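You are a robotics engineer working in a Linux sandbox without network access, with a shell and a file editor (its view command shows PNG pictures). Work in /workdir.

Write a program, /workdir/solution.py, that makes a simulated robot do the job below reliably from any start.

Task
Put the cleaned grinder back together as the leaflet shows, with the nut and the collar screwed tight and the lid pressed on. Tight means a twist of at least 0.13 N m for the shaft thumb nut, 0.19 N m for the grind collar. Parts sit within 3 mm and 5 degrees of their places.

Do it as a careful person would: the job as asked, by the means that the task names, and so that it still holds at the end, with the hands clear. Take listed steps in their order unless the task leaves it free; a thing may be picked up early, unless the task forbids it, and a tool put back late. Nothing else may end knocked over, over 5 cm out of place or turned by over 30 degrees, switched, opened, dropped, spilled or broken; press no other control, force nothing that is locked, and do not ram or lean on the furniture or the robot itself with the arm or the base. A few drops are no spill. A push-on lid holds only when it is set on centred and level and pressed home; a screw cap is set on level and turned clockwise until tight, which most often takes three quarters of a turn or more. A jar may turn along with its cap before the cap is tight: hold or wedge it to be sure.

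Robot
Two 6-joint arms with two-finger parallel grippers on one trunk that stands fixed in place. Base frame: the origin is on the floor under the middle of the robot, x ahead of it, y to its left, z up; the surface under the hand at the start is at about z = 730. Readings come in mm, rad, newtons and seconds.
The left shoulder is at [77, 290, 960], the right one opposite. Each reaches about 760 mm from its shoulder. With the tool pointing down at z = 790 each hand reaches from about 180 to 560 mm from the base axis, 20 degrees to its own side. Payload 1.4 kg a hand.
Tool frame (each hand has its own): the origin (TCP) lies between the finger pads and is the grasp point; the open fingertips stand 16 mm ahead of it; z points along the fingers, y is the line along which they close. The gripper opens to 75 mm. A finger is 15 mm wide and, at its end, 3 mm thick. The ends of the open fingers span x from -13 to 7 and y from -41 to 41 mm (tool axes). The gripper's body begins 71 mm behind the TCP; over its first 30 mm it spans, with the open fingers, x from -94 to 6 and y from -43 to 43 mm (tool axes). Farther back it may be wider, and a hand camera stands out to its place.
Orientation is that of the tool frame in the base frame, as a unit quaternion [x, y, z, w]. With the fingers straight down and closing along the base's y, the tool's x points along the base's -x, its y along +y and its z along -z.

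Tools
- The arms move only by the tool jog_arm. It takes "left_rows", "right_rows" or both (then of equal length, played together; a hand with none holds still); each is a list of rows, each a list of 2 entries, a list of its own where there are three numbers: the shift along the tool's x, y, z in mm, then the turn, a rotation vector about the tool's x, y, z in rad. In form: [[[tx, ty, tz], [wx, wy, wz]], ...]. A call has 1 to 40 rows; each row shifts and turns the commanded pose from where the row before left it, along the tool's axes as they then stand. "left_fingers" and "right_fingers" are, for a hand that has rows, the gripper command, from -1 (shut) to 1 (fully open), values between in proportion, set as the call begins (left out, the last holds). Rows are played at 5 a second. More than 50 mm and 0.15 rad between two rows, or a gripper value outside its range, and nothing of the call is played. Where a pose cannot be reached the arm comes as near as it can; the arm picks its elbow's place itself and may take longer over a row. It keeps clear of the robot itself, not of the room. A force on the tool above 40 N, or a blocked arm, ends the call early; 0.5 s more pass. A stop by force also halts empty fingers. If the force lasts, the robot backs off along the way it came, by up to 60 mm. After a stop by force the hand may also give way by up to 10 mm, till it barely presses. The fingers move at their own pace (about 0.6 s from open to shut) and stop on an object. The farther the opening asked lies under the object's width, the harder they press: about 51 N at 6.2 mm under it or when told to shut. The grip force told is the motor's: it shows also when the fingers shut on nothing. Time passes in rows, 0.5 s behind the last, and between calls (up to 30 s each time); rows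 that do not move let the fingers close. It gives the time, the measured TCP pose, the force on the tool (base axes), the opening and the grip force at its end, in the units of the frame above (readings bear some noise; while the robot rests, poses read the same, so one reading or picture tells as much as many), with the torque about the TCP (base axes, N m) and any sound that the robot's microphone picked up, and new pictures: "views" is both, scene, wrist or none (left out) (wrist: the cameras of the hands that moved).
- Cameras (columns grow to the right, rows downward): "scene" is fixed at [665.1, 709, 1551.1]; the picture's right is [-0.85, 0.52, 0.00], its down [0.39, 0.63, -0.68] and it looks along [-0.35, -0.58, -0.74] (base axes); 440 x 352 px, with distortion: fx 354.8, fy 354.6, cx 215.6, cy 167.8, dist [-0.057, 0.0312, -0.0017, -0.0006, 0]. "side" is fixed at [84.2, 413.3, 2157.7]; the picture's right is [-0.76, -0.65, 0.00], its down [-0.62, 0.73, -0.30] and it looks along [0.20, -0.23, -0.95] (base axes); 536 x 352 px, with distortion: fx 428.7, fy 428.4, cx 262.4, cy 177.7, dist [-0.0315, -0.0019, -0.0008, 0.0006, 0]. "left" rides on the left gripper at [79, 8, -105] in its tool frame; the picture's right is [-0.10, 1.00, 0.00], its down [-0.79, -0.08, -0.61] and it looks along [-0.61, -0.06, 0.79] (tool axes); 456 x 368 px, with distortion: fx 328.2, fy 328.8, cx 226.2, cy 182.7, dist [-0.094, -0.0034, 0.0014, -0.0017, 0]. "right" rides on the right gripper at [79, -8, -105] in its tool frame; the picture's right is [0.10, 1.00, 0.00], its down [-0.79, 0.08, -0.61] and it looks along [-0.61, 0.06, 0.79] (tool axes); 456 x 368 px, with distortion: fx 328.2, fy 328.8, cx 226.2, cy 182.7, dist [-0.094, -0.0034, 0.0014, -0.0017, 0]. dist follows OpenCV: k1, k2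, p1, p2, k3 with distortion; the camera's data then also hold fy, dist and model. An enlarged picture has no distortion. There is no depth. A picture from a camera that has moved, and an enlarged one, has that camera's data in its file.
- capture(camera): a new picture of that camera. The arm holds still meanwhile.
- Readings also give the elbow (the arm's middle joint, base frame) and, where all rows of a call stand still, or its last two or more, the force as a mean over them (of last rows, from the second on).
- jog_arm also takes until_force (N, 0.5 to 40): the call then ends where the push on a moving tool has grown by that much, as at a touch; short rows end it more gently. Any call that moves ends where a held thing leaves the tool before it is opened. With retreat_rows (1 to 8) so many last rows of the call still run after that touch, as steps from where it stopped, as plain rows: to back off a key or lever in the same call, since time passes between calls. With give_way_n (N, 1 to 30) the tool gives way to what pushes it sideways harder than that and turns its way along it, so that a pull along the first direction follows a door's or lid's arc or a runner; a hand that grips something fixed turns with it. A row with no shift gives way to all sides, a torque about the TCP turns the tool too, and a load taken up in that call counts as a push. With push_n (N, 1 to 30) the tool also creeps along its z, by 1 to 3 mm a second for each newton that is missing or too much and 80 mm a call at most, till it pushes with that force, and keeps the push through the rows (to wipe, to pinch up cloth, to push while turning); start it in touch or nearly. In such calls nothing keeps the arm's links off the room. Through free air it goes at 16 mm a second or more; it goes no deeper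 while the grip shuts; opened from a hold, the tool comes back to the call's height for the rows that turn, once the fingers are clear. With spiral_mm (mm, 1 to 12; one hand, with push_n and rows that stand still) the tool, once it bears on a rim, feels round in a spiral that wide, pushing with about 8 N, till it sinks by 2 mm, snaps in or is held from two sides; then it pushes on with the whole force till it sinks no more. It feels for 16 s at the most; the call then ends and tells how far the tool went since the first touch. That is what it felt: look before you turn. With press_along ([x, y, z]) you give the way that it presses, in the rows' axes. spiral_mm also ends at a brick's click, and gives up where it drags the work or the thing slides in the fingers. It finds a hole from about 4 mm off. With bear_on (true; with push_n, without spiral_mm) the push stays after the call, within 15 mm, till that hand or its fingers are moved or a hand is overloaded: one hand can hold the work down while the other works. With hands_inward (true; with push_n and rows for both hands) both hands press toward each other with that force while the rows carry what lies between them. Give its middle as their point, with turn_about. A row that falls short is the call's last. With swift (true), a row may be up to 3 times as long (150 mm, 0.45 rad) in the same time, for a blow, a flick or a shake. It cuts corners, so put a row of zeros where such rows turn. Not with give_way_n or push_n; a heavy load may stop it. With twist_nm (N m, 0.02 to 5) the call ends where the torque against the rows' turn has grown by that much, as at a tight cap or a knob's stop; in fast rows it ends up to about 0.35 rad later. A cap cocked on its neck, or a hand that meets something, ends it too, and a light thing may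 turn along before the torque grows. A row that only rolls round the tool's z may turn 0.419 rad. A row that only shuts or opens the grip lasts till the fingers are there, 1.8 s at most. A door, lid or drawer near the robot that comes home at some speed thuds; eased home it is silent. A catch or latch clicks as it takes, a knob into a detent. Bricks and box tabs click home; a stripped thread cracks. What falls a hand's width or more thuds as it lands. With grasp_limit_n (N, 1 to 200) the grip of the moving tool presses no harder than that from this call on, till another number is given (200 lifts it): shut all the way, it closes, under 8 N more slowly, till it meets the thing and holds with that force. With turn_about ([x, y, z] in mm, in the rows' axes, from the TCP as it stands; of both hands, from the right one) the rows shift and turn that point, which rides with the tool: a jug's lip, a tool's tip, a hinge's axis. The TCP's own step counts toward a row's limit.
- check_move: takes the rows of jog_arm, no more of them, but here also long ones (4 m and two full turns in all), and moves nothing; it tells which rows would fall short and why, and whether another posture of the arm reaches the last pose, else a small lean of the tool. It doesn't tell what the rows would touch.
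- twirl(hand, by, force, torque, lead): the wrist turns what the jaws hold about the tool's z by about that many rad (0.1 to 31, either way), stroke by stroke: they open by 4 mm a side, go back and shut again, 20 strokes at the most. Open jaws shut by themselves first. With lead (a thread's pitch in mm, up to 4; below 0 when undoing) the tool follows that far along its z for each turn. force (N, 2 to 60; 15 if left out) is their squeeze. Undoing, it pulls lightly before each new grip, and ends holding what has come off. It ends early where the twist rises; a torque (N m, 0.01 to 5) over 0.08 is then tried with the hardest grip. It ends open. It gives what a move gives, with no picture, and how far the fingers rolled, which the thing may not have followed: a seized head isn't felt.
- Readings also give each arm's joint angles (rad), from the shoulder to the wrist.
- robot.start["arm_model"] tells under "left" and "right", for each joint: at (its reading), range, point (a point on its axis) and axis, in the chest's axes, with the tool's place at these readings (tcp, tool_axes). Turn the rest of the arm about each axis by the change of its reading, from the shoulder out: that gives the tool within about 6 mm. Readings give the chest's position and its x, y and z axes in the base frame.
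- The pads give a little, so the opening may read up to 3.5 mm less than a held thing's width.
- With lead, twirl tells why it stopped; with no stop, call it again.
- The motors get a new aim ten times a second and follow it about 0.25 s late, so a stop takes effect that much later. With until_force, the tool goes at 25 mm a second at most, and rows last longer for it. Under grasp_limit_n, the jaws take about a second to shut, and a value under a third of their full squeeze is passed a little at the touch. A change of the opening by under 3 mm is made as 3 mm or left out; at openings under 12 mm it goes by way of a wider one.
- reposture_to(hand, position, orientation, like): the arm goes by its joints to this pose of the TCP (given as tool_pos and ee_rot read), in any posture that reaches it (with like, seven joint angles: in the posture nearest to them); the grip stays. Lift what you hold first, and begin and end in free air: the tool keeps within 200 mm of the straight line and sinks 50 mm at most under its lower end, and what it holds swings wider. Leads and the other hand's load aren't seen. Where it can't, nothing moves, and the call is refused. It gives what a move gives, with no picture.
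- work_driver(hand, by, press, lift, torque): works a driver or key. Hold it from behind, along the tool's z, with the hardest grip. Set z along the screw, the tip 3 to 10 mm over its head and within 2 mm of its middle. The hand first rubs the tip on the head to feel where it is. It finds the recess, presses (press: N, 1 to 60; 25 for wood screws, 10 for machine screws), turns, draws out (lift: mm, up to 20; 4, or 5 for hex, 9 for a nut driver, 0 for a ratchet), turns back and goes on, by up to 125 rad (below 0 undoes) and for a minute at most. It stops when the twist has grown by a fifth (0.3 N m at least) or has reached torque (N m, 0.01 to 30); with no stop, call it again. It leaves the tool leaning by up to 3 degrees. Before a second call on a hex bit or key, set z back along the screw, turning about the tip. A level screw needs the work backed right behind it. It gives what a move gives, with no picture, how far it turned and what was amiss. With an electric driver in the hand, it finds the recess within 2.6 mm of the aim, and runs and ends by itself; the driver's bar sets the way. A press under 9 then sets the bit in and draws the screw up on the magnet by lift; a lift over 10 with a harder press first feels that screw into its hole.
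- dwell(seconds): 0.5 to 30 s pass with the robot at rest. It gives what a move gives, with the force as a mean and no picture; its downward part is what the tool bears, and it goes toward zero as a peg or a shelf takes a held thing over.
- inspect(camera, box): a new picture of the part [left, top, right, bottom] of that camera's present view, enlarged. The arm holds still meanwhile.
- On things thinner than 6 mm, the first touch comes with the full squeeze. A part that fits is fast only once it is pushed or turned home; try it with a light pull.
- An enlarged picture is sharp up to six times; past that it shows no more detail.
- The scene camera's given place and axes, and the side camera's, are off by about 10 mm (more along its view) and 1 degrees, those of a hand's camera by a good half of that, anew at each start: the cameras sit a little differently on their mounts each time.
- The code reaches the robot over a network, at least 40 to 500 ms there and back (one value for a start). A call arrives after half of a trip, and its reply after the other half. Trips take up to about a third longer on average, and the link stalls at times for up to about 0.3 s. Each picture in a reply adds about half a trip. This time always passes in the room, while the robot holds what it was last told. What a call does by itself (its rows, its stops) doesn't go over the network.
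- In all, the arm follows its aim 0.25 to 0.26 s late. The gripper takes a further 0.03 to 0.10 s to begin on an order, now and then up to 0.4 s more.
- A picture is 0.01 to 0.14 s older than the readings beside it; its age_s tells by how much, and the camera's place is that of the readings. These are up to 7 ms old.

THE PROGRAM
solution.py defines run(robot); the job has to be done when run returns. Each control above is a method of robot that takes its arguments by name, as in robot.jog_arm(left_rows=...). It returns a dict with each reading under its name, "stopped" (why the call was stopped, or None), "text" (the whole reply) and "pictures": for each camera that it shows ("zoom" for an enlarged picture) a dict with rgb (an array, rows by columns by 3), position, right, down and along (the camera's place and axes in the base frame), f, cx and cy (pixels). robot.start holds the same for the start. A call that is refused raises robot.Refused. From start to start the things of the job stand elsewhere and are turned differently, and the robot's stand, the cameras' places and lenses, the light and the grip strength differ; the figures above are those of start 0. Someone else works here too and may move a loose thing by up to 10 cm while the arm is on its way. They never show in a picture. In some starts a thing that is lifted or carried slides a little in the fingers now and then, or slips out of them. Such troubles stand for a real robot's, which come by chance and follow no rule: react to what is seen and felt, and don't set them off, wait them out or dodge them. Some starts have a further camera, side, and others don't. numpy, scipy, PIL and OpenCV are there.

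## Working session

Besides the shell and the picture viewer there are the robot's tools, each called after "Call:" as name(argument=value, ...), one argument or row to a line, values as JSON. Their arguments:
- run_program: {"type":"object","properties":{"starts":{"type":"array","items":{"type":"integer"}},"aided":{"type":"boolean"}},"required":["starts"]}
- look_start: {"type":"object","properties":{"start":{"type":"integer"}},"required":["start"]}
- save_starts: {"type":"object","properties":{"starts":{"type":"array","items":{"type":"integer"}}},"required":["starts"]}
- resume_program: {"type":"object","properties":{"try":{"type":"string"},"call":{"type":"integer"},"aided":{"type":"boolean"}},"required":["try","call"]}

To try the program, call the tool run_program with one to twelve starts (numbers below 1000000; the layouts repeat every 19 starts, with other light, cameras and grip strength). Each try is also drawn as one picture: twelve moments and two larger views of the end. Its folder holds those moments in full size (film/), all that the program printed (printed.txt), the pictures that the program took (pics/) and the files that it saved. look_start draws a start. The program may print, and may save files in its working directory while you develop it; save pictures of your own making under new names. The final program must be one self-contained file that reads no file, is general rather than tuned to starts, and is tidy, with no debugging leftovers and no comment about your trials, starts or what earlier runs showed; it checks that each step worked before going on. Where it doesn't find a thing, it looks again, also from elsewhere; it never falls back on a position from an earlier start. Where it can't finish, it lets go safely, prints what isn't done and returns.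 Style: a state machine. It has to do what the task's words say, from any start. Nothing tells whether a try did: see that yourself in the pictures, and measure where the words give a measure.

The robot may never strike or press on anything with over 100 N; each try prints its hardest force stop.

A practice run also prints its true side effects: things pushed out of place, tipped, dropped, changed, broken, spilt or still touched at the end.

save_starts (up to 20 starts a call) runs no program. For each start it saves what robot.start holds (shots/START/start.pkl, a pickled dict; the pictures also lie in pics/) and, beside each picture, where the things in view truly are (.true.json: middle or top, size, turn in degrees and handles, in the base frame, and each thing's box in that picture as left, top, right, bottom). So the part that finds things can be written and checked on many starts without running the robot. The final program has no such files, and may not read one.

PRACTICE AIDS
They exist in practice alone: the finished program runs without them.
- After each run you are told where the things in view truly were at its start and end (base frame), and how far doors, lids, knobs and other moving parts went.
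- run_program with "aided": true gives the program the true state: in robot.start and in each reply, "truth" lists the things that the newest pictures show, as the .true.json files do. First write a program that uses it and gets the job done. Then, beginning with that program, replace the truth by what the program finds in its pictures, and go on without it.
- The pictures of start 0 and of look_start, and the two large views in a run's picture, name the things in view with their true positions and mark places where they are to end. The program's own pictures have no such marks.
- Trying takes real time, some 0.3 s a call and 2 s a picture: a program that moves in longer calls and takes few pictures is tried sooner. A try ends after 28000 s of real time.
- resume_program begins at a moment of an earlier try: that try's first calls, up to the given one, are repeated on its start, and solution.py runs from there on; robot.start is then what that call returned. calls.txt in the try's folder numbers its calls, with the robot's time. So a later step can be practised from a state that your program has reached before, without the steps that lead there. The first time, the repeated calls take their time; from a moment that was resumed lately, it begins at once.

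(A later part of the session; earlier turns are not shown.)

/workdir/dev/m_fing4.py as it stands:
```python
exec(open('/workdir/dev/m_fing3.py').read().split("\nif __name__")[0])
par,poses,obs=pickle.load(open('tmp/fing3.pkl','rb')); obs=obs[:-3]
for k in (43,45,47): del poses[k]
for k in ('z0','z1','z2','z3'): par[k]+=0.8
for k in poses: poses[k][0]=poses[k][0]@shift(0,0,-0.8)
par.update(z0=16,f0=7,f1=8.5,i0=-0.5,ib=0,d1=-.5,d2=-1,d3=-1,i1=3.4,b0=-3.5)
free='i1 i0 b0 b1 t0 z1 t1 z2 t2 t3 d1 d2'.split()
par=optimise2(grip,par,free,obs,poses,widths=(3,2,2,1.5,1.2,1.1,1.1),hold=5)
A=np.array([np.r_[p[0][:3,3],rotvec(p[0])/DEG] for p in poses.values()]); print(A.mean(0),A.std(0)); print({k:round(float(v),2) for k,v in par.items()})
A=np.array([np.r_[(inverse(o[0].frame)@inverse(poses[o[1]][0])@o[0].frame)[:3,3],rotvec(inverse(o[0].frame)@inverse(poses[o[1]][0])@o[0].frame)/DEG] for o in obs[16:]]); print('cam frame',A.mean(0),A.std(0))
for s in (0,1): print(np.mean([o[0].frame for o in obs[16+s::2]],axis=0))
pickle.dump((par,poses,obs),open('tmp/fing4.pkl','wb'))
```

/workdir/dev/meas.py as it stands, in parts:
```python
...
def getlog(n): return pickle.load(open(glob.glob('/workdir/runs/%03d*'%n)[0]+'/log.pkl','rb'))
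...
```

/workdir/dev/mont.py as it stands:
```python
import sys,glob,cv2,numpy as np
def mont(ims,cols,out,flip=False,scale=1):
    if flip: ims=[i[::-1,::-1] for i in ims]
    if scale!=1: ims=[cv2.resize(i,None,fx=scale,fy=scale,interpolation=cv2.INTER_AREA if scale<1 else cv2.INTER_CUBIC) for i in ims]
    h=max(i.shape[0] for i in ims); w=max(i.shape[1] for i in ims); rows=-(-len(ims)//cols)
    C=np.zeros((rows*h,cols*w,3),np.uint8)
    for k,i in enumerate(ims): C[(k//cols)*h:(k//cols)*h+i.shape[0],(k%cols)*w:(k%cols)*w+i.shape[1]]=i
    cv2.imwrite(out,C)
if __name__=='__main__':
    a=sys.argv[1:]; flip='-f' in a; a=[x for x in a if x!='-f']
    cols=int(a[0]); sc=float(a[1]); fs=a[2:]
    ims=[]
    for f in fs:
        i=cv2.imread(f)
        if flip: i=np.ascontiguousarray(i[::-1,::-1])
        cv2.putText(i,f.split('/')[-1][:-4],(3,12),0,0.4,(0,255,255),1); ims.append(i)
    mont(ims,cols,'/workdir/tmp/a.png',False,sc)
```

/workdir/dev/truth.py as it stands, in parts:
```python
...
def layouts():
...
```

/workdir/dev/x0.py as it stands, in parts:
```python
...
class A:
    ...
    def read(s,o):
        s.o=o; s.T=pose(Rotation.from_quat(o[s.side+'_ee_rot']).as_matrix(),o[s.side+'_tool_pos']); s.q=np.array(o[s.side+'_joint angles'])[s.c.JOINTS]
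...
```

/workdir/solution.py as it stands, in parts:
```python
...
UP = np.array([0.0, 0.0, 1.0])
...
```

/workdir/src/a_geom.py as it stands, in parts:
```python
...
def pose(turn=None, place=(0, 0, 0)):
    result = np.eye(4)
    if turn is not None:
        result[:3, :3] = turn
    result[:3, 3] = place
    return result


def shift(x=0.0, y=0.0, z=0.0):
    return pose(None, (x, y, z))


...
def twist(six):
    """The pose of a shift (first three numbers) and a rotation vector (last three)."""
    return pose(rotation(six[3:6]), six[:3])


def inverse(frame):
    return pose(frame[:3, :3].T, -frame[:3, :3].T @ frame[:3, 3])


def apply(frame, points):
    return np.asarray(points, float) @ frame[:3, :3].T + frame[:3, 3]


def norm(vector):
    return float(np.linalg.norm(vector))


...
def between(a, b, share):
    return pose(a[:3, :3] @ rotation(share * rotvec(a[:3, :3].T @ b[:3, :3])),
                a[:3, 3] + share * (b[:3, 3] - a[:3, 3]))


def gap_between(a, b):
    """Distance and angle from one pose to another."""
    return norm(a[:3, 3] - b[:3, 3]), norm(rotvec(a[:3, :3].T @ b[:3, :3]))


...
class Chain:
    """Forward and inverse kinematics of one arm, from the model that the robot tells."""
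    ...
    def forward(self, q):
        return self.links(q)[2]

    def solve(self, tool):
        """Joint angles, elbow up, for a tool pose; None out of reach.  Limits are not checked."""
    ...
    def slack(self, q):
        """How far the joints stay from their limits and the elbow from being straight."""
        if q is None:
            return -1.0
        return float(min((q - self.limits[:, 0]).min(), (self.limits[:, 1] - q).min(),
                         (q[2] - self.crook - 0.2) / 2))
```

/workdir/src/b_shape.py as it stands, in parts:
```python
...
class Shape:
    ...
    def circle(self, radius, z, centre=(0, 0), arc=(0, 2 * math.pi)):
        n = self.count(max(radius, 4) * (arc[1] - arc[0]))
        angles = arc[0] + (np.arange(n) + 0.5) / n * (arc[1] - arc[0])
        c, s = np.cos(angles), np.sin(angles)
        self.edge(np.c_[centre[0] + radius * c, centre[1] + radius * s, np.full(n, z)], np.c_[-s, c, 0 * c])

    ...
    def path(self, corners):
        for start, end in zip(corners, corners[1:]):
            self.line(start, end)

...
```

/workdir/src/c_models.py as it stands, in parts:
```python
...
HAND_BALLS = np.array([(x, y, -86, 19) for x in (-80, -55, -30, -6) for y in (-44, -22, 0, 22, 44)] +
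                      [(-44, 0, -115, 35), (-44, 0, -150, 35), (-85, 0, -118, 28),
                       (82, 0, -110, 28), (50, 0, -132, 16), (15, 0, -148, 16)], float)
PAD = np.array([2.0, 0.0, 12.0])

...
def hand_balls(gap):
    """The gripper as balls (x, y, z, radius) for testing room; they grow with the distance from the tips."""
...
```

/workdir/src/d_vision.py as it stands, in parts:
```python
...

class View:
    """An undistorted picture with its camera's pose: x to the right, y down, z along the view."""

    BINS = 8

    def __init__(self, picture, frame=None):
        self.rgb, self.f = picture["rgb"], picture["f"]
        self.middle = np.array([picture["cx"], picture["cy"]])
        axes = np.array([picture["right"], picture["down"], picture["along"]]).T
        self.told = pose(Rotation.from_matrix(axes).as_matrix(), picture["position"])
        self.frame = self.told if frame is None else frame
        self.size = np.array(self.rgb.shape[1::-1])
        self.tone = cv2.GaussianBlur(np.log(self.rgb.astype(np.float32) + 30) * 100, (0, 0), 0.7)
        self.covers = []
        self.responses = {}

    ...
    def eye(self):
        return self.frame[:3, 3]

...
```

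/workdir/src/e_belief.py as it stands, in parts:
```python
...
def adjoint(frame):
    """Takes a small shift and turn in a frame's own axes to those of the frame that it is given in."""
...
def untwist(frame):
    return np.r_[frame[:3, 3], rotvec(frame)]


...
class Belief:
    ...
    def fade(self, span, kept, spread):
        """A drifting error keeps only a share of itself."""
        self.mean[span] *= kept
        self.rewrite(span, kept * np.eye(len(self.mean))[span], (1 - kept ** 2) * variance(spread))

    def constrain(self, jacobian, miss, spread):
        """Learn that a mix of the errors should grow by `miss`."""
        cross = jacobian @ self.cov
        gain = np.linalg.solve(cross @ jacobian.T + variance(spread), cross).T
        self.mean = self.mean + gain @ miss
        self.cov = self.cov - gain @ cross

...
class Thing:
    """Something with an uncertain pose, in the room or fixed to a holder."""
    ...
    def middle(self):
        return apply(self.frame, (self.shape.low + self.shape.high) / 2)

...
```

View /workdir/start0/pics/000_scene.png

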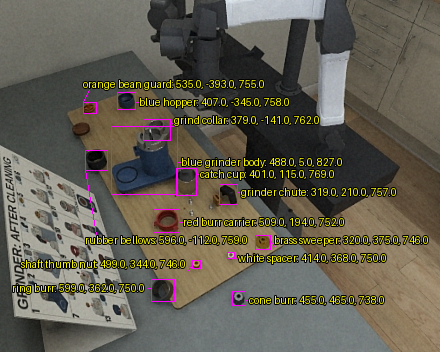

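```bash
cd /workdir; head -60 truth_all.txt; ls shots/0 shots/0/pics; cat dev/truth.py
```

```text
--- start 0
  blue grinder body    [488, 5, 827] [110, 180, 174] yaw 82 tilt 0 [740, 914] 
  blue hopper          [407, -345, 758] [57, 57, 36] yaw 101 tilt 0 [740, 776] 
  brass sweeper        [320, 375, 746] [39, 39, 12] yaw 147 tilt 0 [740, 752] 
  carrier spring       [381, 213, 747] [9, 9, 14] yaw 127 tilt 0 [740, 754] 
  carrier spring       [420, 168, 747] [9, 9, 14] yaw 62 tilt 0 [740, 754] 
  carrier spring       [436, 204, 747] [9, 9, 14] yaw 21 tilt 0 [740, 754] 
  catch cup            [401, 115, 769] [53, 53, 58] yaw -82 tilt 0 [740, 798] 
  cone burr            [455, 465, 738] [30, 30, 17] yaw -162 tilt 0 [730, 747] 
  grind collar         [379, -141, 762] [87, 87, 45] yaw 137 tilt 0 [740, 785] 
  grinder chute        [319, 210, 757] [22, 50, 40] yaw -172 tilt 23 [729, 785] 
  orange bean guard    [535, -393, 755] [43, 43, 30] yaw -7 tilt 0 [740, 770] 
  red burr carrier     [509, 194, 752] [73, 67, 24] yaw -105 tilt 0 [740, 764] 
  ring burr            [599, 362, 750] [47, 47, 22] yaw 119 tilt 26 [726, 774] 
  rubber bellows       [596, -112, 759] [56, 56, 38] yaw -8 tilt 0 [740, 778] 
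  shaft thumb nut      [499, 344, 746] [18, 18, 12] yaw -7 tilt 0 [740, 752] 
  white spacer         [414, 368, 750] [16, 16, 4] yaw -89 tilt 0 [748, 752] 
--- start 1
  blue grinder body    [506, -80, 827] [110, 180, 174] yaw 85 tilt 0 [740, 914] 
  blue hopper          [496, -428, 758] [57, 57, 36] yaw 83 tilt 0 [740, 776] 
  brass sweeper        [427, 218, 746] [39, 39, 12] yaw -147 tilt 0 [740, 752] 
  carrier spring       [520, 150, 747] [9, 9, 14] yaw 94 tilt 0 [740, 754] 
  carrier spring       [550, 28, 747] [9, 9, 14] yaw 59 tilt 0 [740, 754] 
  carrier spring       [555, 172, 747] [9, 9, 14] yaw 82 tilt 0 [740, 754] 
  catch cup            [453, 53, 769] [53, 53, 58] yaw -115 tilt 0 [740, 798] 
  cone burr            [379, 394, 738] [30, 30, 17] yaw -122 tilt 0 [730, 747] 
  grind collar         [498, -232, 762] [87, 87, 45] yaw 31 tilt 0 [740, 785] 
  grinder chute        [649, 15, 757] [22, 50, 40] yaw -4 tilt 23 [729, 785] 
  orange bean guard    [327, -365, 752] [43, 43, 30] yaw -28 tilt 21 [727, 776] 
  red burr carrier     [598, 114, 752] [73, 67, 24] yaw -90 tilt 0 [740, 764] 
  ring burr            [629, 206, 751] [47, 47, 22] yaw 149 tilt 0 [740, 762] 
  rubber bellows       [639, -256, 759] [56, 56, 38] yaw -32 tilt 0 [740, 778] 
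  shaft thumb nut      [537, 375, 736] [18, 18, 12] yaw -30 tilt 0 [730, 742] 
  white spacer         [477, 319, 750] [16, 16, 4] yaw -90 tilt 0 [748, 752] 
--- start 2
  blue grinder body    [336, -18, 822] [110, 180, 174] yaw -105 tilt 4 [729, 915] 
  blue hopper          [324, -309, 758] [57, 57, 36] yaw -168 tilt 0 [740, 776] 
  brass sweeper        [609, 326, 746] [39, 39, 12] yaw 51 tilt 0 [740, 752] 
  carrier spring       [426, 240, 747] [9, 9, 14] yaw 47 tilt 0 [740, 754] 
  carrier spring       [435, 164, 747] [9, 9, 14] yaw -15 tilt 0 [740, 754] 
  carrier spring       [488, 166, 747] [9, 9, 14] yaw -54 tilt 0 [740, 754] 
  catch cup            [499, 49, 769] [53, 53, 58] yaw -75 tilt 0 [740, 798] 
  cone burr            [598, 236, 748] [30, 30, 17] yaw -168 tilt 0 [740, 757] 
  grind collar         [365, -155, 762] [87, 87, 45] yaw -90 tilt 0 [740, 785] 
  grinder chute        [257, 111, 741] [22, 50, 40] yaw -151 tilt 90 [730, 752] 
  orange bean guard    [603, -283, 755] [43, 43, 30] yaw -24 tilt 0 [740, 770] 
  red burr carrier     [550, 165, 752] [73, 67, 24] yaw -90 tilt 0 [740, 764] 
  ring burr            [482, 381, 751] [47, 47, 22] yaw 176 tilt 0 [740, 762] 
  rubber bellows       [479, -175, 759] [56, 56, 38] yaw 61 tilt 0 [740, 778] 
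  shaft thumb nut      [547, 401, 746] [18, 18, 12] yaw -128 tilt 0 [740, 752] 
  white spacer         [430, 370, 750] [16, 16, 4] yaw -90 tilt 0 [748, 752] 
--- start 3
  blue grinder body    [286, 77, 822] [110, 180, 174] yaw -86 tilt 4 [729, 915] 
  blue hopper          [307, -318, 758] [57, 57, 36] yaw -91 tilt 0 [740, 776] 
  brass sweeper        [311, 603, 736] [39, 39, 12] yaw 32 tilt 0 [730, 742] 
  carrier spring       [434, 221, 747] [9, 9, 14] yaw 31 tilt 0 [740, 754] 
  carrier spring       [446, 339, 747] [9, 9, 14] yaw -164 tilt 0 [740, 754] 
  carrier spring       [499, 285, 747] [9, 9, 14] yaw 176 tilt 0 [740, 754] 
  catch cup            [345, 211, 769] [53, 53, 58] yaw 178 tilt 0 [740, 798] 
  cone burr            [230, 364, 744] [30, 30, 17] yaw -80 tilt 26 [729, 760] 
shots/0:
pics
start.pkl

shots/0/pics:
000_left.json
000_left.png
000_left.true.json
000_right.json
000_right.png
000_right.true.json
000_scene.json
000_scene.png
000_scene.true.json
000_side.json
000_side.png
000_side.true.json
import re,numpy as np
def layouts():
    L={};
    for l in open('/workdir/truth_all.txt'):
        if l.startswith('---'): k=int(l.split()[-1]); L[k]=[]
        else:
            m=re.match(r'\s*(.*?)\s+(\[.*?\]) (\[.*?\]) yaw (\S+) tilt (\S+) (\[.*?\])',l)
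            if m: L[k].append(dict(name=m[1],centre=eval(m[2]),size=eval(m[3]),yaw=float(m[4]),tilt=float(m[5]),z=eval(m[6])))
    return L
```

```bash
cd /workdir; cat dev/e_fric.py | head -40; python3 - <<'E'
import pickle,numpy as np
d=pickle.load(open('shots/0/start.pkl','rb'))
print(d.keys()); print(d['arm_model']['left']['range']); print({k:v for k,v in d['pictures']['left'].items() if k!='rgb'})
E
grep -n "def undist" -A12 dev/m_fing*.py | head -30; grep -n "def start_fit" -A16 dev/m_fing4.py dev/m_fing3.py | head -40; tail -5 runs/011_start7/calls.txt; ls runs/011_start7
```

```text
def run(robot):
    L=A(robot,'left'); R=A(robot,'right'); rec=[]
    def note(a,tag): rec.append(dict(tag=tag,T=a.T.copy(),q=a.q.copy(),cmd=a.cmd.copy(),F=a.o.get(a.side+'_contact_force'),Fm=a.o.get(a.side+'_mean force'),M=a.o.get(a.side+'_wrist_torque'),t=a.o['time']))
    def quat(T): return Rotation.from_matrix(T[:3,:3]).as_quat().tolist()
    t0=time.time()
    R.go(hand_down((300,-330,1000)))
    note(L,'start')
    o=robot.reposture_to(hand='left',position=L.T[:3,3].tolist(),orientation=quat(L.T),like=L.o['left_joint angles']); print(o['text']); L.read(o); note(L,'repost')
    for k,T in enumerate((hand_down((400,150,960),-0.4),hand_down((600,330,850),0,35*DEG))):
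        L.go(T); q0=L.c.solve(T); note(L,'go')
        step=np.array([.002,.004,.003,.003,.003,.003])
        for n in list(range(1,9))+list(range(7,-9,-1))+list(range(-7,1)):
            L.play([L.c.forward(q0+n*step)],still=0,quiet=True); note(L,'stair%d'%k)
        for s in (1,-1,1,-1):
            L.play([L.c.forward(q0-s*step*12*f) for f in (.5,1,1,.6,.3,.1,0)],still=0,quiet=True); note(L,'uni%d'%k)
            L.read(robot.dwell(seconds=0.5)); note(L,'dwell%d'%k)
        o=robot.reposture_to(hand='left',position=T[:3,3].tolist(),orientation=quat(T),like=L.o['left_joint angles']); L.read(o); note(L,'repost')
        for s in (1,-1):
            L.play([L.c.forward(q0-s*step*12*f) for f in (.5,1,1,.6,.3,.1,0)],still=2,quiet=True); note(L,'uni%d'%k)
    print('real',time.time()-t0,L.o['time'])
    pickle.dump(rec,open('rec.pkl','wb'))
dict_keys(['stopped', 'text', 'time', 'left_tool_pos', 'left_ee_rot', 'left_contact_force', 'left_wrist_torque', 'left_finger_gap', 'left_grip_force', 'left_joint angles', 'left_elbow', 'right_tool_pos', 'right_ee_rot', 'right_contact_force', 'right_wrist_torque', 'right_finger_gap', 'right_grip_force', 'right_joint angles', 'right_elbow', 'chest position', 'chest axes', 'pictures', 'arm_model'])
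[[-2.58309, 3.01942], [-1.53589, 2.05949], [0.0, 0.0], [0.03491, 3.05433], [-1.53589, 1.53589], [0.03491, 3.10669], [-2.05949, 2.05949]]
{'position': array([ 224.4,  142.6, 1118.8]), 'right': array([0.0974, 0.9952, 0.0058]), 'down': array([ 0.798 , -0.0816,  0.5971]), 'along': array([ 0.5947, -0.0534, -0.8021]), 'f': 328.2, 'cx': 226.2, 'cy': 182.7, 'fy': 328.8, 'dist': array([-0.094 , -0.0034,  0.0014, -0.0017,  0.    ]), 'model': 'radial', 'age_s': 0.046}
dev/m_fing.py:23:def undist(P):
dev/m_fing.py-24-    K=np.array([[P['f'],0,P['cx']],[0,P['fy'],P['cy']],[0,0,1]]); K2=K.copy(); K2[1,1]=P['f']
dev/m_fing.py-25-    return {**P,'rgb':cv2.undistort(P['rgb'],K,np.array(P['dist']),None,K2)}
dev/m_fing.py-26-def tool_of(o,s): return pose(Rotation.from_quat(o[s+'_ee_rot']).as_matrix(),o[s+'_tool_pos'])
dev/m_fing.py-27-def start_fit(v,S,T):
dev/m_fing.py-28-    g=search(v,S,[shift(*(unit(T[:3,3]-v.eye)*d))@T for d in (-10,-5,0,5,10)],14)
dev/m_fing.py-29-    return max([refine(v,S,x,[6,6,6,.015,.015,.015],T,widths=(8,5,3,2)) for x in g],key=lambda f:f.score)
dev/m_fing.py-30-if __name__=='__main__':
dev/m_fing.py-31-    log=getlog(9); ims=[]; obs=[]; poses={}
dev/m_fing.py-32-    for idx in (range(0,10),range(32,42)):
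dev/m_fing.py-33-        for i in idx:
dev/m_fing.py-34-            e=log[i]; v=View(e['pic']); v.frame=inverse(e['T'])@v.told
dev/m_fing.py-35-            obs.append((v,e['side'],(e['gap'],1)))
86 95.0 s jog_arm
87 96.2 s dwell
88 97.0 s reposture_to
89 99.5 s jog_arm
90 102.0 s jog_arm
calls.txt
film
film.png
pics
printed.txt
rec.pkl
solution.py
```

```bash
cd /workdir; cat > dev/plotlay.py <<'E'
import sys,cv2,numpy as np
sys.path.insert(0,'/workdir/dev')
from truth import layouts
L=layouts(); ims=[]
S=0.27
for k in range(19):
    im=np.full((170,370,3),255,np.uint8)
    P=lambda x,y:(int(185-y*S),int(170-(x-130)*S))
    for s in (1,-1):
        for r in (460,560): cv2.circle(im,P(60,300*s),int(r*S),(220,220,220),1)
    for t in L[k]:
        x,y,z=t['centre']; n=t['name']
        if 'body' in n:
            a=np.radians(t['yaw']-90); u=np.array([np.cos(a),np.sin(a)]); v=np.array([-u[1],u[0]]); c=np.array([x,y])
            cv2.polylines(im,[np.array([P(*(c+u*i*90+v*j*55)) for i,j in ((1,1),(1,-1),(-1,-1),(-1,1))])],True,(255,0,0) if t['tilt']<1 else (0,0,255),1)
            cv2.circle(im,P(*(c-u*38.7)),int(42*S),(255,0,0),-1)
        elif 'spacer' in n:
            cv2.rectangle(im,P(x+20-160,y-375-420),P(x+20+160,y-375+420),(0,160,200),1); cv2.circle(im,P(x,y),2,(0,0,0),-1)
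        else:
            col=(0,0,255) if t['tilt']>1 else (0,0,0)
            if 'chute' in n: col=(0,180,0)
            cv2.circle(im,P(x,y),max(1,int(t['size'][0]/2*S)),col,-1 if 'chute' in n else 1)
    cv2.putText(im,str(k),(3,14),0,0.5,(0,0,0),1); cv2.rectangle(im,(0,0),(369,169),(0,0,0),1); ims.append(im)
ims.append(ims[0]*0+255)
cv2.imwrite('/workdir/tmp/a.png',np.vstack([np.hstack(ims[i:i+4]) for i in range(0,20,4)]))
E
python3 dev/plotlay.py
```

```text
(no output)
```

View /workdir/tmp/a.png

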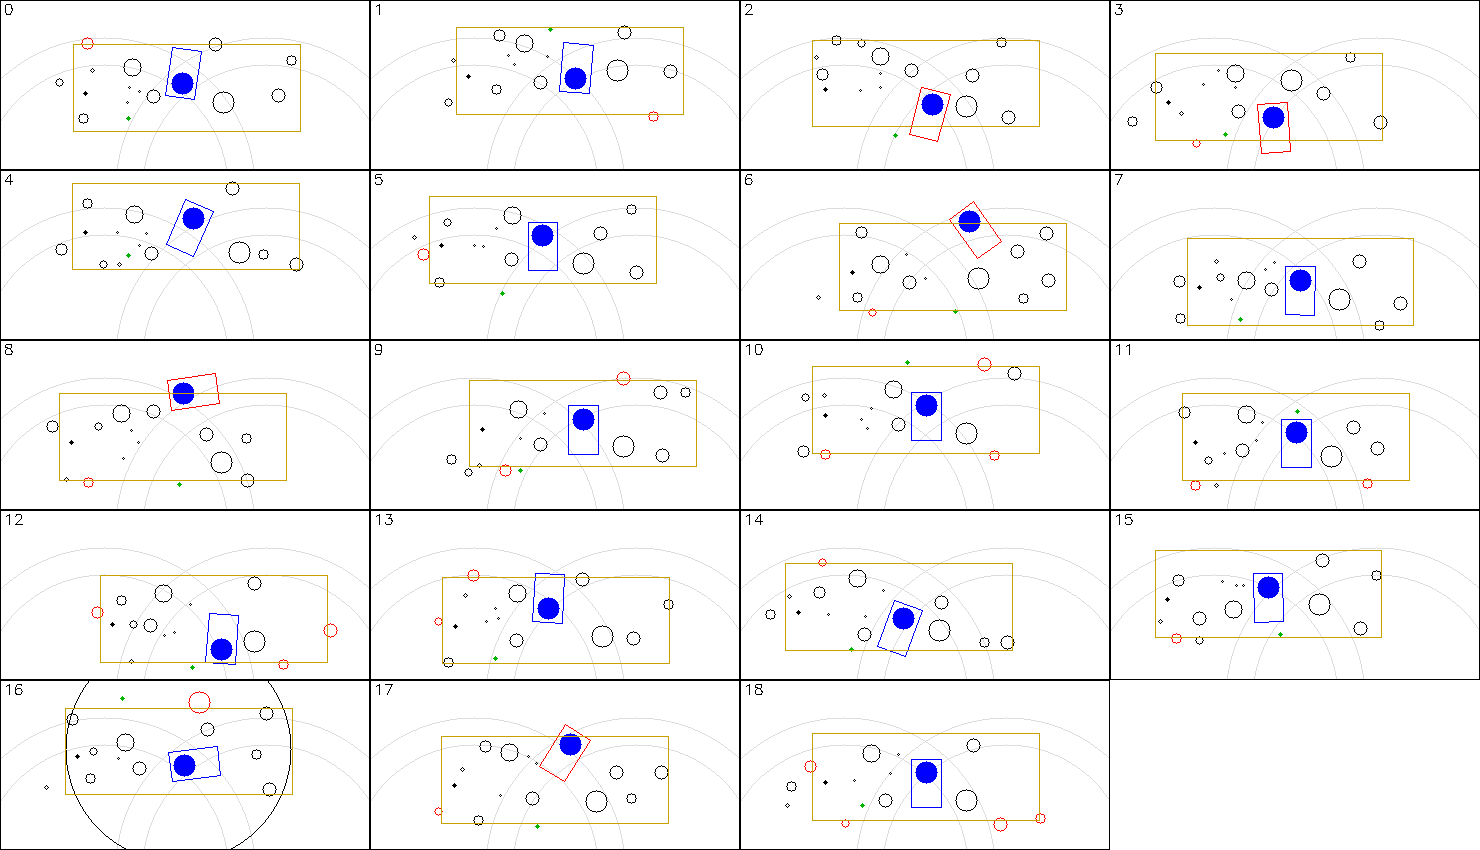

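```bash
cd /workdir; python3 - <<'E'
exec(open('dev/meas.py').read())
for e in getlog(9)[:24:2]+getlog(8)[1:30:4]:
    P=e['pic']; 
    if e['box'] is None: continue
    b=[int(x) for x in e['box']]; print(b,P['rgb'].shape,round(P['f'],1),round(P['cx'],1),round(P['cy'],1))
d=pickle.load(open('shots/4/start.pkl','rb')); print({k:v for k,v in d['pictures']['left'].items() if k in('f','cx','cy','fy')})
for s in (0,1,2,3): 
    d=pickle.load(open(f'shots/{s}/start.pkl','rb')); print({c:(p['rgb'].shape,p['f']) for c,p in d['pictures'].items()}, d['chest position'])
E
```

```text
[0, 0, 456, 368] (373, 456, 3) 296.6 224.4 185.7
[0, 0, 456, 368] (373, 456, 3) 296.6 224.4 185.7
[0, 0, 456, 368] (373, 456, 3) 296.6 224.4 185.7
[0, 0, 456, 368] (373, 456, 3) 296.6 224.4 185.7
[0, 0, 456, 368] (373, 456, 3) 296.6 224.4 185.7
[0, 0, 456, 368] (373, 456, 3) 296.6 224.4 185.7
[0, 0, 456, 368] (373, 456, 3) 296.6 224.4 185.7
[0, 0, 456, 368] (373, 456, 3) 296.6 224.4 185.7
[0, 0, 456, 368] (373, 456, 3) 296.6 224.4 185.7
[0, 0, 456, 368] (373, 456, 3) 296.6 224.4 185.7
[0, 0, 456, 368] (373, 456, 3) 296.6 224.4 185.7
[0, 0, 456, 368] (373, 456, 3) 296.6 224.4 185.7
[144, 48, 306, 178] (373, 456, 3) 902.1 230.8 382.3
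[134, 37, 316, 183] (373, 456, 3) 798.7 230.3 368.4
[157, 54, 292, 162] (373, 456, 3) 1086.0 233.1 437.5
[183, 77, 264, 143] (373, 456, 3) 1818.5 242.7 592.3
[173, 68, 279, 154] (373, 456, 3) 1390.4 228.3 493.4
[184, 77, 266, 143] (373, 456, 3) 1801.3 234.1 588.4
[160, 56, 279, 153] (373, 456, 3) 1231.1 253.2 483.9
[0, 0, 456, 368] (373, 456, 3) 296.6 224.4 185.7
{'f': 328.2, 'cx': 226.2, 'cy': 182.7, 'fy': 328.8}
{'scene': ((352, 440, 3), 354.8), 'right': ((368, 456, 3), 328.2), 'left': ((368, 456, 3), 328.2), 'side': ((352, 536, 3), 428.7)} [0.1, -0.2, 960.0]
{'scene': ((352, 440, 3), 342.5), 'right': ((368, 456, 3), 328.2), 'left': ((368, 456, 3), 328.2), 'side': ((352, 536, 3), 314.4)} [0.1, 0.1, 960.0]
{'scene': ((352, 440, 3), 462.4), 'right': ((368, 456, 3), 328.2), 'left': ((368, 456, 3), 328.2), 'side': ((352, 536, 3), 386.7)} [0.2, 0.1, 959.8]
{'scene': ((352, 440, 3), 332.9), 'right': ((368, 456, 3), 328.2), 'left': ((368, 456, 3), 328.2), 'side': ((352, 536, 3), 371.6)} [0.1, -0.1, 960.0]
```

```bash
cd /workdir; cat > src/f_arm.py <<'E'


# ---------------------------------------------------------------- the arms

class Setback(Exception):
    """A step did not work out; the state machine decides what to do next."""


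def camera_frame(picture):
    axes = np.array([picture["right"], picture["down"], picture["along"]]).T
    return pose(Rotation.from_matrix(axes).as_matrix(), picture["position"])


class Arm:
    """One arm: where its hand truly is, and how it is moved.

    `q` are the joint angles as read.  The errors between them and the true pose are the stand's
    shift and turn, an offset for each joint, the sag of four joints, and a drift for the rest.
    """

    DRIFT = np.array([0.8, 0.8, 0.8, 0.002, 0.002, 0.002])
    ERRORS = np.r_[8, 8, 5, 0.015, 0.015, 0.01, 0.002, 0.01, 0.01, 0.05, 0.05, 0.05, 5e-4, 5e-4, 0.005, 0.006, DRIFT]
    SAG = (0.0006, 0.0003, 0.006, 0.015)
    MASSES = np.array([1.47, 0.98, 0.47, 0.4, 0.7])
    FRICTION = np.array([4, 7, 5, 4, 4, 5]) * 1e-3
    WIND_UP = np.array([24, 48, 36, 36, 36, 36]) * 1e-3
    RUN_UP = 18.0

    def __init__(self, robot, side, belief):
        self.robot, self.side, self.belief = robot, side, belief
        self.chain = Chain(robot.start["arm_model"][side], np.round(robot.start["chest position"]))
        self.span = belief.add(np.r_[np.zeros(12), self.SAG, np.zeros(6)], self.ERRORS)
        self.told = self.aim = self.told_in(robot.start)
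        self.lag = np.array([-self.FRICTION, self.FRICTION])
        self.adrift, self.load, self.play = False, None, 0.0
        self.read(robot.start)
        belief.constrain(self.jacobian()[:3], apply(inverse(self.frame), self.told[:3, 3]), [5] * 3)
        self.lens = robot.start["pictures"][side]
        mount = inverse(self.told) @ camera_frame(self.lens)
        self.camera = Thing(belief, "camera", mount, (3.6, 3.6, 7.7, 0.007, 0.007, 0.007), self)
        self.fingers = Thing(belief, "fingers", np.eye(4), (0.1, 0.1, 0.1, 0.002, 0.002, 0.002), self)

    def told_in(self, reply):
        return pose(Rotation.from_quat(reply[f"{self.side}_ee_rot"]).as_matrix(), reply[f"{self.side}_tool_pos"])

    def read(self, reply):
        told = self.told_in(reply)
        distance, angle = gap_between(self.told, told)
        if distance + 250 * angle > 0.05:
            self.belief.fade(slice(self.span.stop - 6, self.span.stop),
                             math.exp(-(distance + 250 * angle + 2) / 120), self.DRIFT)
        self.told, self.angles = told, reply[f"{self.side}_joint angles"]
        self.gap = float(reply[f"{self.side}_finger_gap"])
        self.torque = np.array(reply[f"{self.side}_wrist_torque"])
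        self.q, aimed = self.chain.solve(told), self.chain.solve(self.aim)
        if self.q is None:
            self.q = np.array(self.angles)[Chain.JOINTS]
        if aimed is not None and not self.adrift:
            self.play = -0.002 * np.clip((aimed[0] - self.q[0]) / 0.003, -1, 1)

    # The error model

    def weights(self, q):
        """Torques of gravity on the four joints that sag."""
        points, axes, tool = self.chain.links(q)
        wrist = apply(tool, self.chain.wrist)
        centres = np.array([(points[1] + points[2]) / 2, 0.55 * points[2] + 0.45 * points[3],
                            (points[3] + wrist) / 2, wrist, apply(tool, (-44, 0, -100))])
        arms = [self.MASSES[j - 1:] @ (centres[j - 1:] - points[j]) for j in range(1, 5)]
        return (np.cross(arms, -9.81e-3 * UP) * axes[1:5]).sum(axis=1)

    def bend(self, q):
        errors = self.belief.mean[self.span]
        return errors[6:12] + np.r_[self.play, errors[12:16] * self.weights(q), 0]

    def ends(self):
        """The errors before and behind the joints, as poses."""
        errors, base = self.belief.mean[self.span], self.chain.base
        return shift(*base) @ twist(errors[:6]) @ shift(*-base), twist(errors[16:])

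    def frame_at(self, q):
        stand, drift = self.ends()
        return stand @ self.chain.forward(q + self.bend(q)) @ drift

    @property
    def frame(self):
        return self.frame_at(self.q)

    def joints_for(self, frame):
        """The readings at which the hand truly has this pose; None out of reach."""
        stand, drift = self.ends()
        true = self.chain.solve(inverse(stand) @ frame @ inverse(drift))
        return None if true is None else true - self.bend(true - self.belief.mean[self.span][6:12])

    def jacobian(self):
        points, axes, tool = self.chain.links(self.q + self.bend(self.q))
        joints = adjoint(inverse(tool)) @ np.c_[np.cross(points, axes), axes].T
        result = np.zeros((6, len(self.belief.mean)))
        result[:, self.span] = np.c_[adjoint(inverse(tool) @ shift(*self.chain.base)), joints,
                                     joints[:, 1:5] * self.weights(self.q), np.eye(6)]
        return result

    def balls(self, q, gap=None, frame=None):
        """The arm as balls (x, y, z, radius); with a gap also the fingers in detail."""
        points = self.chain.links(q)[0]
        frame = self.frame_at(q) if frame is None else frame
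        links = np.vstack([np.linspace(points[1], points[2], 6), np.linspace(points[2], points[3], 6)[1:], points[4]])
        hand = COARSE_HAND if gap is None else hand_balls(round(gap))
        return np.vstack([np.c_[links, np.full(len(links), 42)], np.c_[apply(frame, hand[:, :3]), hand[:, 3]]])

    # Moving

    def rows(self, aims):
        """Rows of jog_arm through these commanded poses, and the pose after each."""
        rows, poses = [], [self.aim]
        for aim in aims:
            start = poses[-1]
            distance, angle = gap_between(start, aim)
            count = max(1, math.ceil(distance / 48), math.ceil(angle / 0.145))
            for k in range(count):
                poses.append(between(start, aim, (k + 1) / count))
                step = untwist(inverse(poses[-2]) @ poses[-1])
                rows.append([step[:3].tolist(), step[3:].tolist()])
        return rows, poses[1:]

    def jog(self, aims, gap=None, **options):
        """Play commanded poses.  Returns the last reply; `adrift` tells that the aim is no longer known."""
        rows, poses = self.rows(aims)
        if gap is not None:
            options[f"{self.side}_fingers"] = float(np.clip(gap / 37.5 - 1, -1, 1))
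        for i in range(0, len(rows), 40):
            reply = self.robot.jog_arm(**{f"{self.side}_rows": rows[i:i + 40]}, **options)
            cut_short = bool(reply["stopped"]) or "out of reach" in reply["text"]
            self.aim = poses[:i + 40][-1]
            self.adrift = self.adrift or cut_short or "push_n" in options
            self.read(reply)
            if cut_short or "push_n" in options:
                self.aim = self.told
                break
        return reply

    def follow(self, path, gap=None, **options):
        """Play joint angles; a move that is cut short is a setback."""
        reply = self.jog([self.chain.forward(q) for q in path], gap, **options)
        if reply["stopped"] or "out of reach" in reply["text"]:
            raise Setback(f"the {self.side} arm was stopped: {reply['stopped'] or 'out of reach'}")

    def regain(self):
        """In free air: make the present pose the commanded one."""
        if self.adrift:
            self.aim = self.told
            try:
                self.read(self.robot.reposture_to(
                    hand=self.side, position=self.told[:3, 3].tolist(), like=list(self.angles),
                    orientation=Rotation.from_matrix(self.told[:3, :3]).as_quat().tolist()))
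                self.adrift = False
            except self.robot.Refused:
                pass

    def grip(self, gap, force=200):
        self.jog([self.aim], gap, grasp_limit_n=force)

    def line(self, goal, way, heights):
        """Joint angles for poses that lie back from a goal by these heights."""
        path = [self.joints_for(shift(*(np.asarray(way) * height)) @ goal) for height in heights]
        if min(self.chain.slack(q) for q in path) < 0:
            raise Setback(f"the {self.side} arm cannot reach there")
        return np.array(path)

    def glide(self, goal, way, clear, stop=0.0, **options):
        """Come in on a straight line, with each joint already turning one way so that its lag is known.

        `way` points back from the goal.  Beyond `clear` the hand may stray; it ends `stop` short of the goal.
        Returns the joints' senses and the angles aimed for.
        """
        shares = np.array([0.5, 1, 1, 0.6, 0.3, 0.1, 0])
        run_up = self.line(goal, way, clear + self.RUN_UP * shares)
        down = self.line(goal, way, np.linspace(clear, stop, 1 + math.ceil((clear - stop) / 4)))
        senses = (run_up[-1] - run_up[1] > -2e-3).astype(int)
        signs = 2 * senses - 1
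        extra = signs * np.maximum(self.WIND_UP - signs * (run_up[-1] - run_up[1]), 0)
        back = apply(inverse(goal), self.frame[:3, 3]) @ goal[:3, :3].T @ way
        out = self.line(goal, way, np.arange(back + 8, clear, 8)) if back + 8 < clear else np.zeros((0, 6))
        lag = self.lag[senses, range(6)]
        self.follow([*out, *(run_up - shares[:, None] * extra + lag), *(down[1:] + lag)], **options)
        return senses, down[-1]

    def learn(self, senses, wanted):
        """After a glide through free air: correct the joints' lags.  Returns how far the hand is off."""
        self.lag[senses, range(6)] += np.clip(wanted - self.q, -0.02, 0.02)
        return gap_between(self.chain.forward(wanted), self.told)[0]

    def slide(self, offset, step=10.0, gap=None, **options):
        """Move straight by an offset in the base frame."""
        count = math.ceil(norm(offset) / step)
        start = self.frame
        path = self.line(start, offset, np.arange(1, count + 1) / count)
        lag = self.lag[(path[-1] > self.q).astype(int), range(6)] * np.clip(np.abs(path[-1] - self.q) / 0.01, 0, 1)
        self.follow(path + lag, gap, **options)
E
python3 - <<'E'
import re
p='/workdir/src/c_models.py'; s=open(p).read()
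s=s.replace('''PAD = np.array([2.0, 0.0, 12.0])''','''COARSE_HAND = np.vstack([HAND_BALLS, [(x, y, z, 28) for y in (-25, 25) for x, z in ((-5, -5), (-15, -45), (-50, -50))]])
PAD = np.array([2.0, 0.0, 13.0])''')
open(p,'w').write(s)
p='/workdir/src/d_vision.py'; s=open(p).read()
s=s.replace('''    def __init__(self, picture, frame=None):
        self.rgb, self.f = picture["rgb"], picture["f"]
        self.middle = np.array([picture["cx"], picture["cy"]])
        axes = np.array([picture["right"], picture["down"], picture["along"]]).T
        self.told = pose(Rotation.from_matrix(axes).as_matrix(), picture["position"])
        self.frame = self.told if frame is None else frame
''','''    def __init__(self, picture, frame=None):
        self.rgb, self.f = picture["rgb"], picture["f"]
        self.middle = np.array([picture["cx"], picture["cy"]])
        if picture.get("dist") is not None:
            lens, plain = (np.array([(self.f, 0, self.middle[0]), (0, fy, self.middle[1]), (0, 0, 1)])
                           for fy in (picture.get("fy", self.f), self.f))
            self.rgb = cv2.undistort(self.rgb, lens, np.array(picture["dist"], float), None, plain)
        self.told = camera_frame(picture)
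        self.frame = self.told if frame is None else frame
''')
s=s.replace('''class View:''','''def camera_frame(picture):
    axes = np.array([picture["right"], picture["down"], picture["along"]]).T
    return pose(Rotation.from_matrix(axes).as_matrix(), picture["position"])


class View:''')
open(p,'w').write(s)
p='/workdir/src/f_arm.py'; s=open(p).read()
s=s.replace('''def camera_frame(picture):
    axes = np.array([picture["right"], picture["down"], picture["along"]]).T
    return pose(Rotation.from_matrix(axes).as_matrix(), picture["position"])


''','')
open(p,'w').write(s)
E
python3 - <<'E'
exec(open('/workdir/dev/meas.py').read())
e=getlog(9)[0]; print({k:v for k,v in e['pic'].items() if k!='rgb'})
E
```

```text
{'position': array([ 249.4,  337.4, 1066.8]), 'right': array([ 0.1,  1. , -0. ]), 'down': array([ 0.79, -0.08,  0.61]), 'along': array([ 0.61, -0.06, -0.79]), 'f': 296.6, 'cx': 224.4, 'cy': 185.7, 'age_s': 0.024}
```

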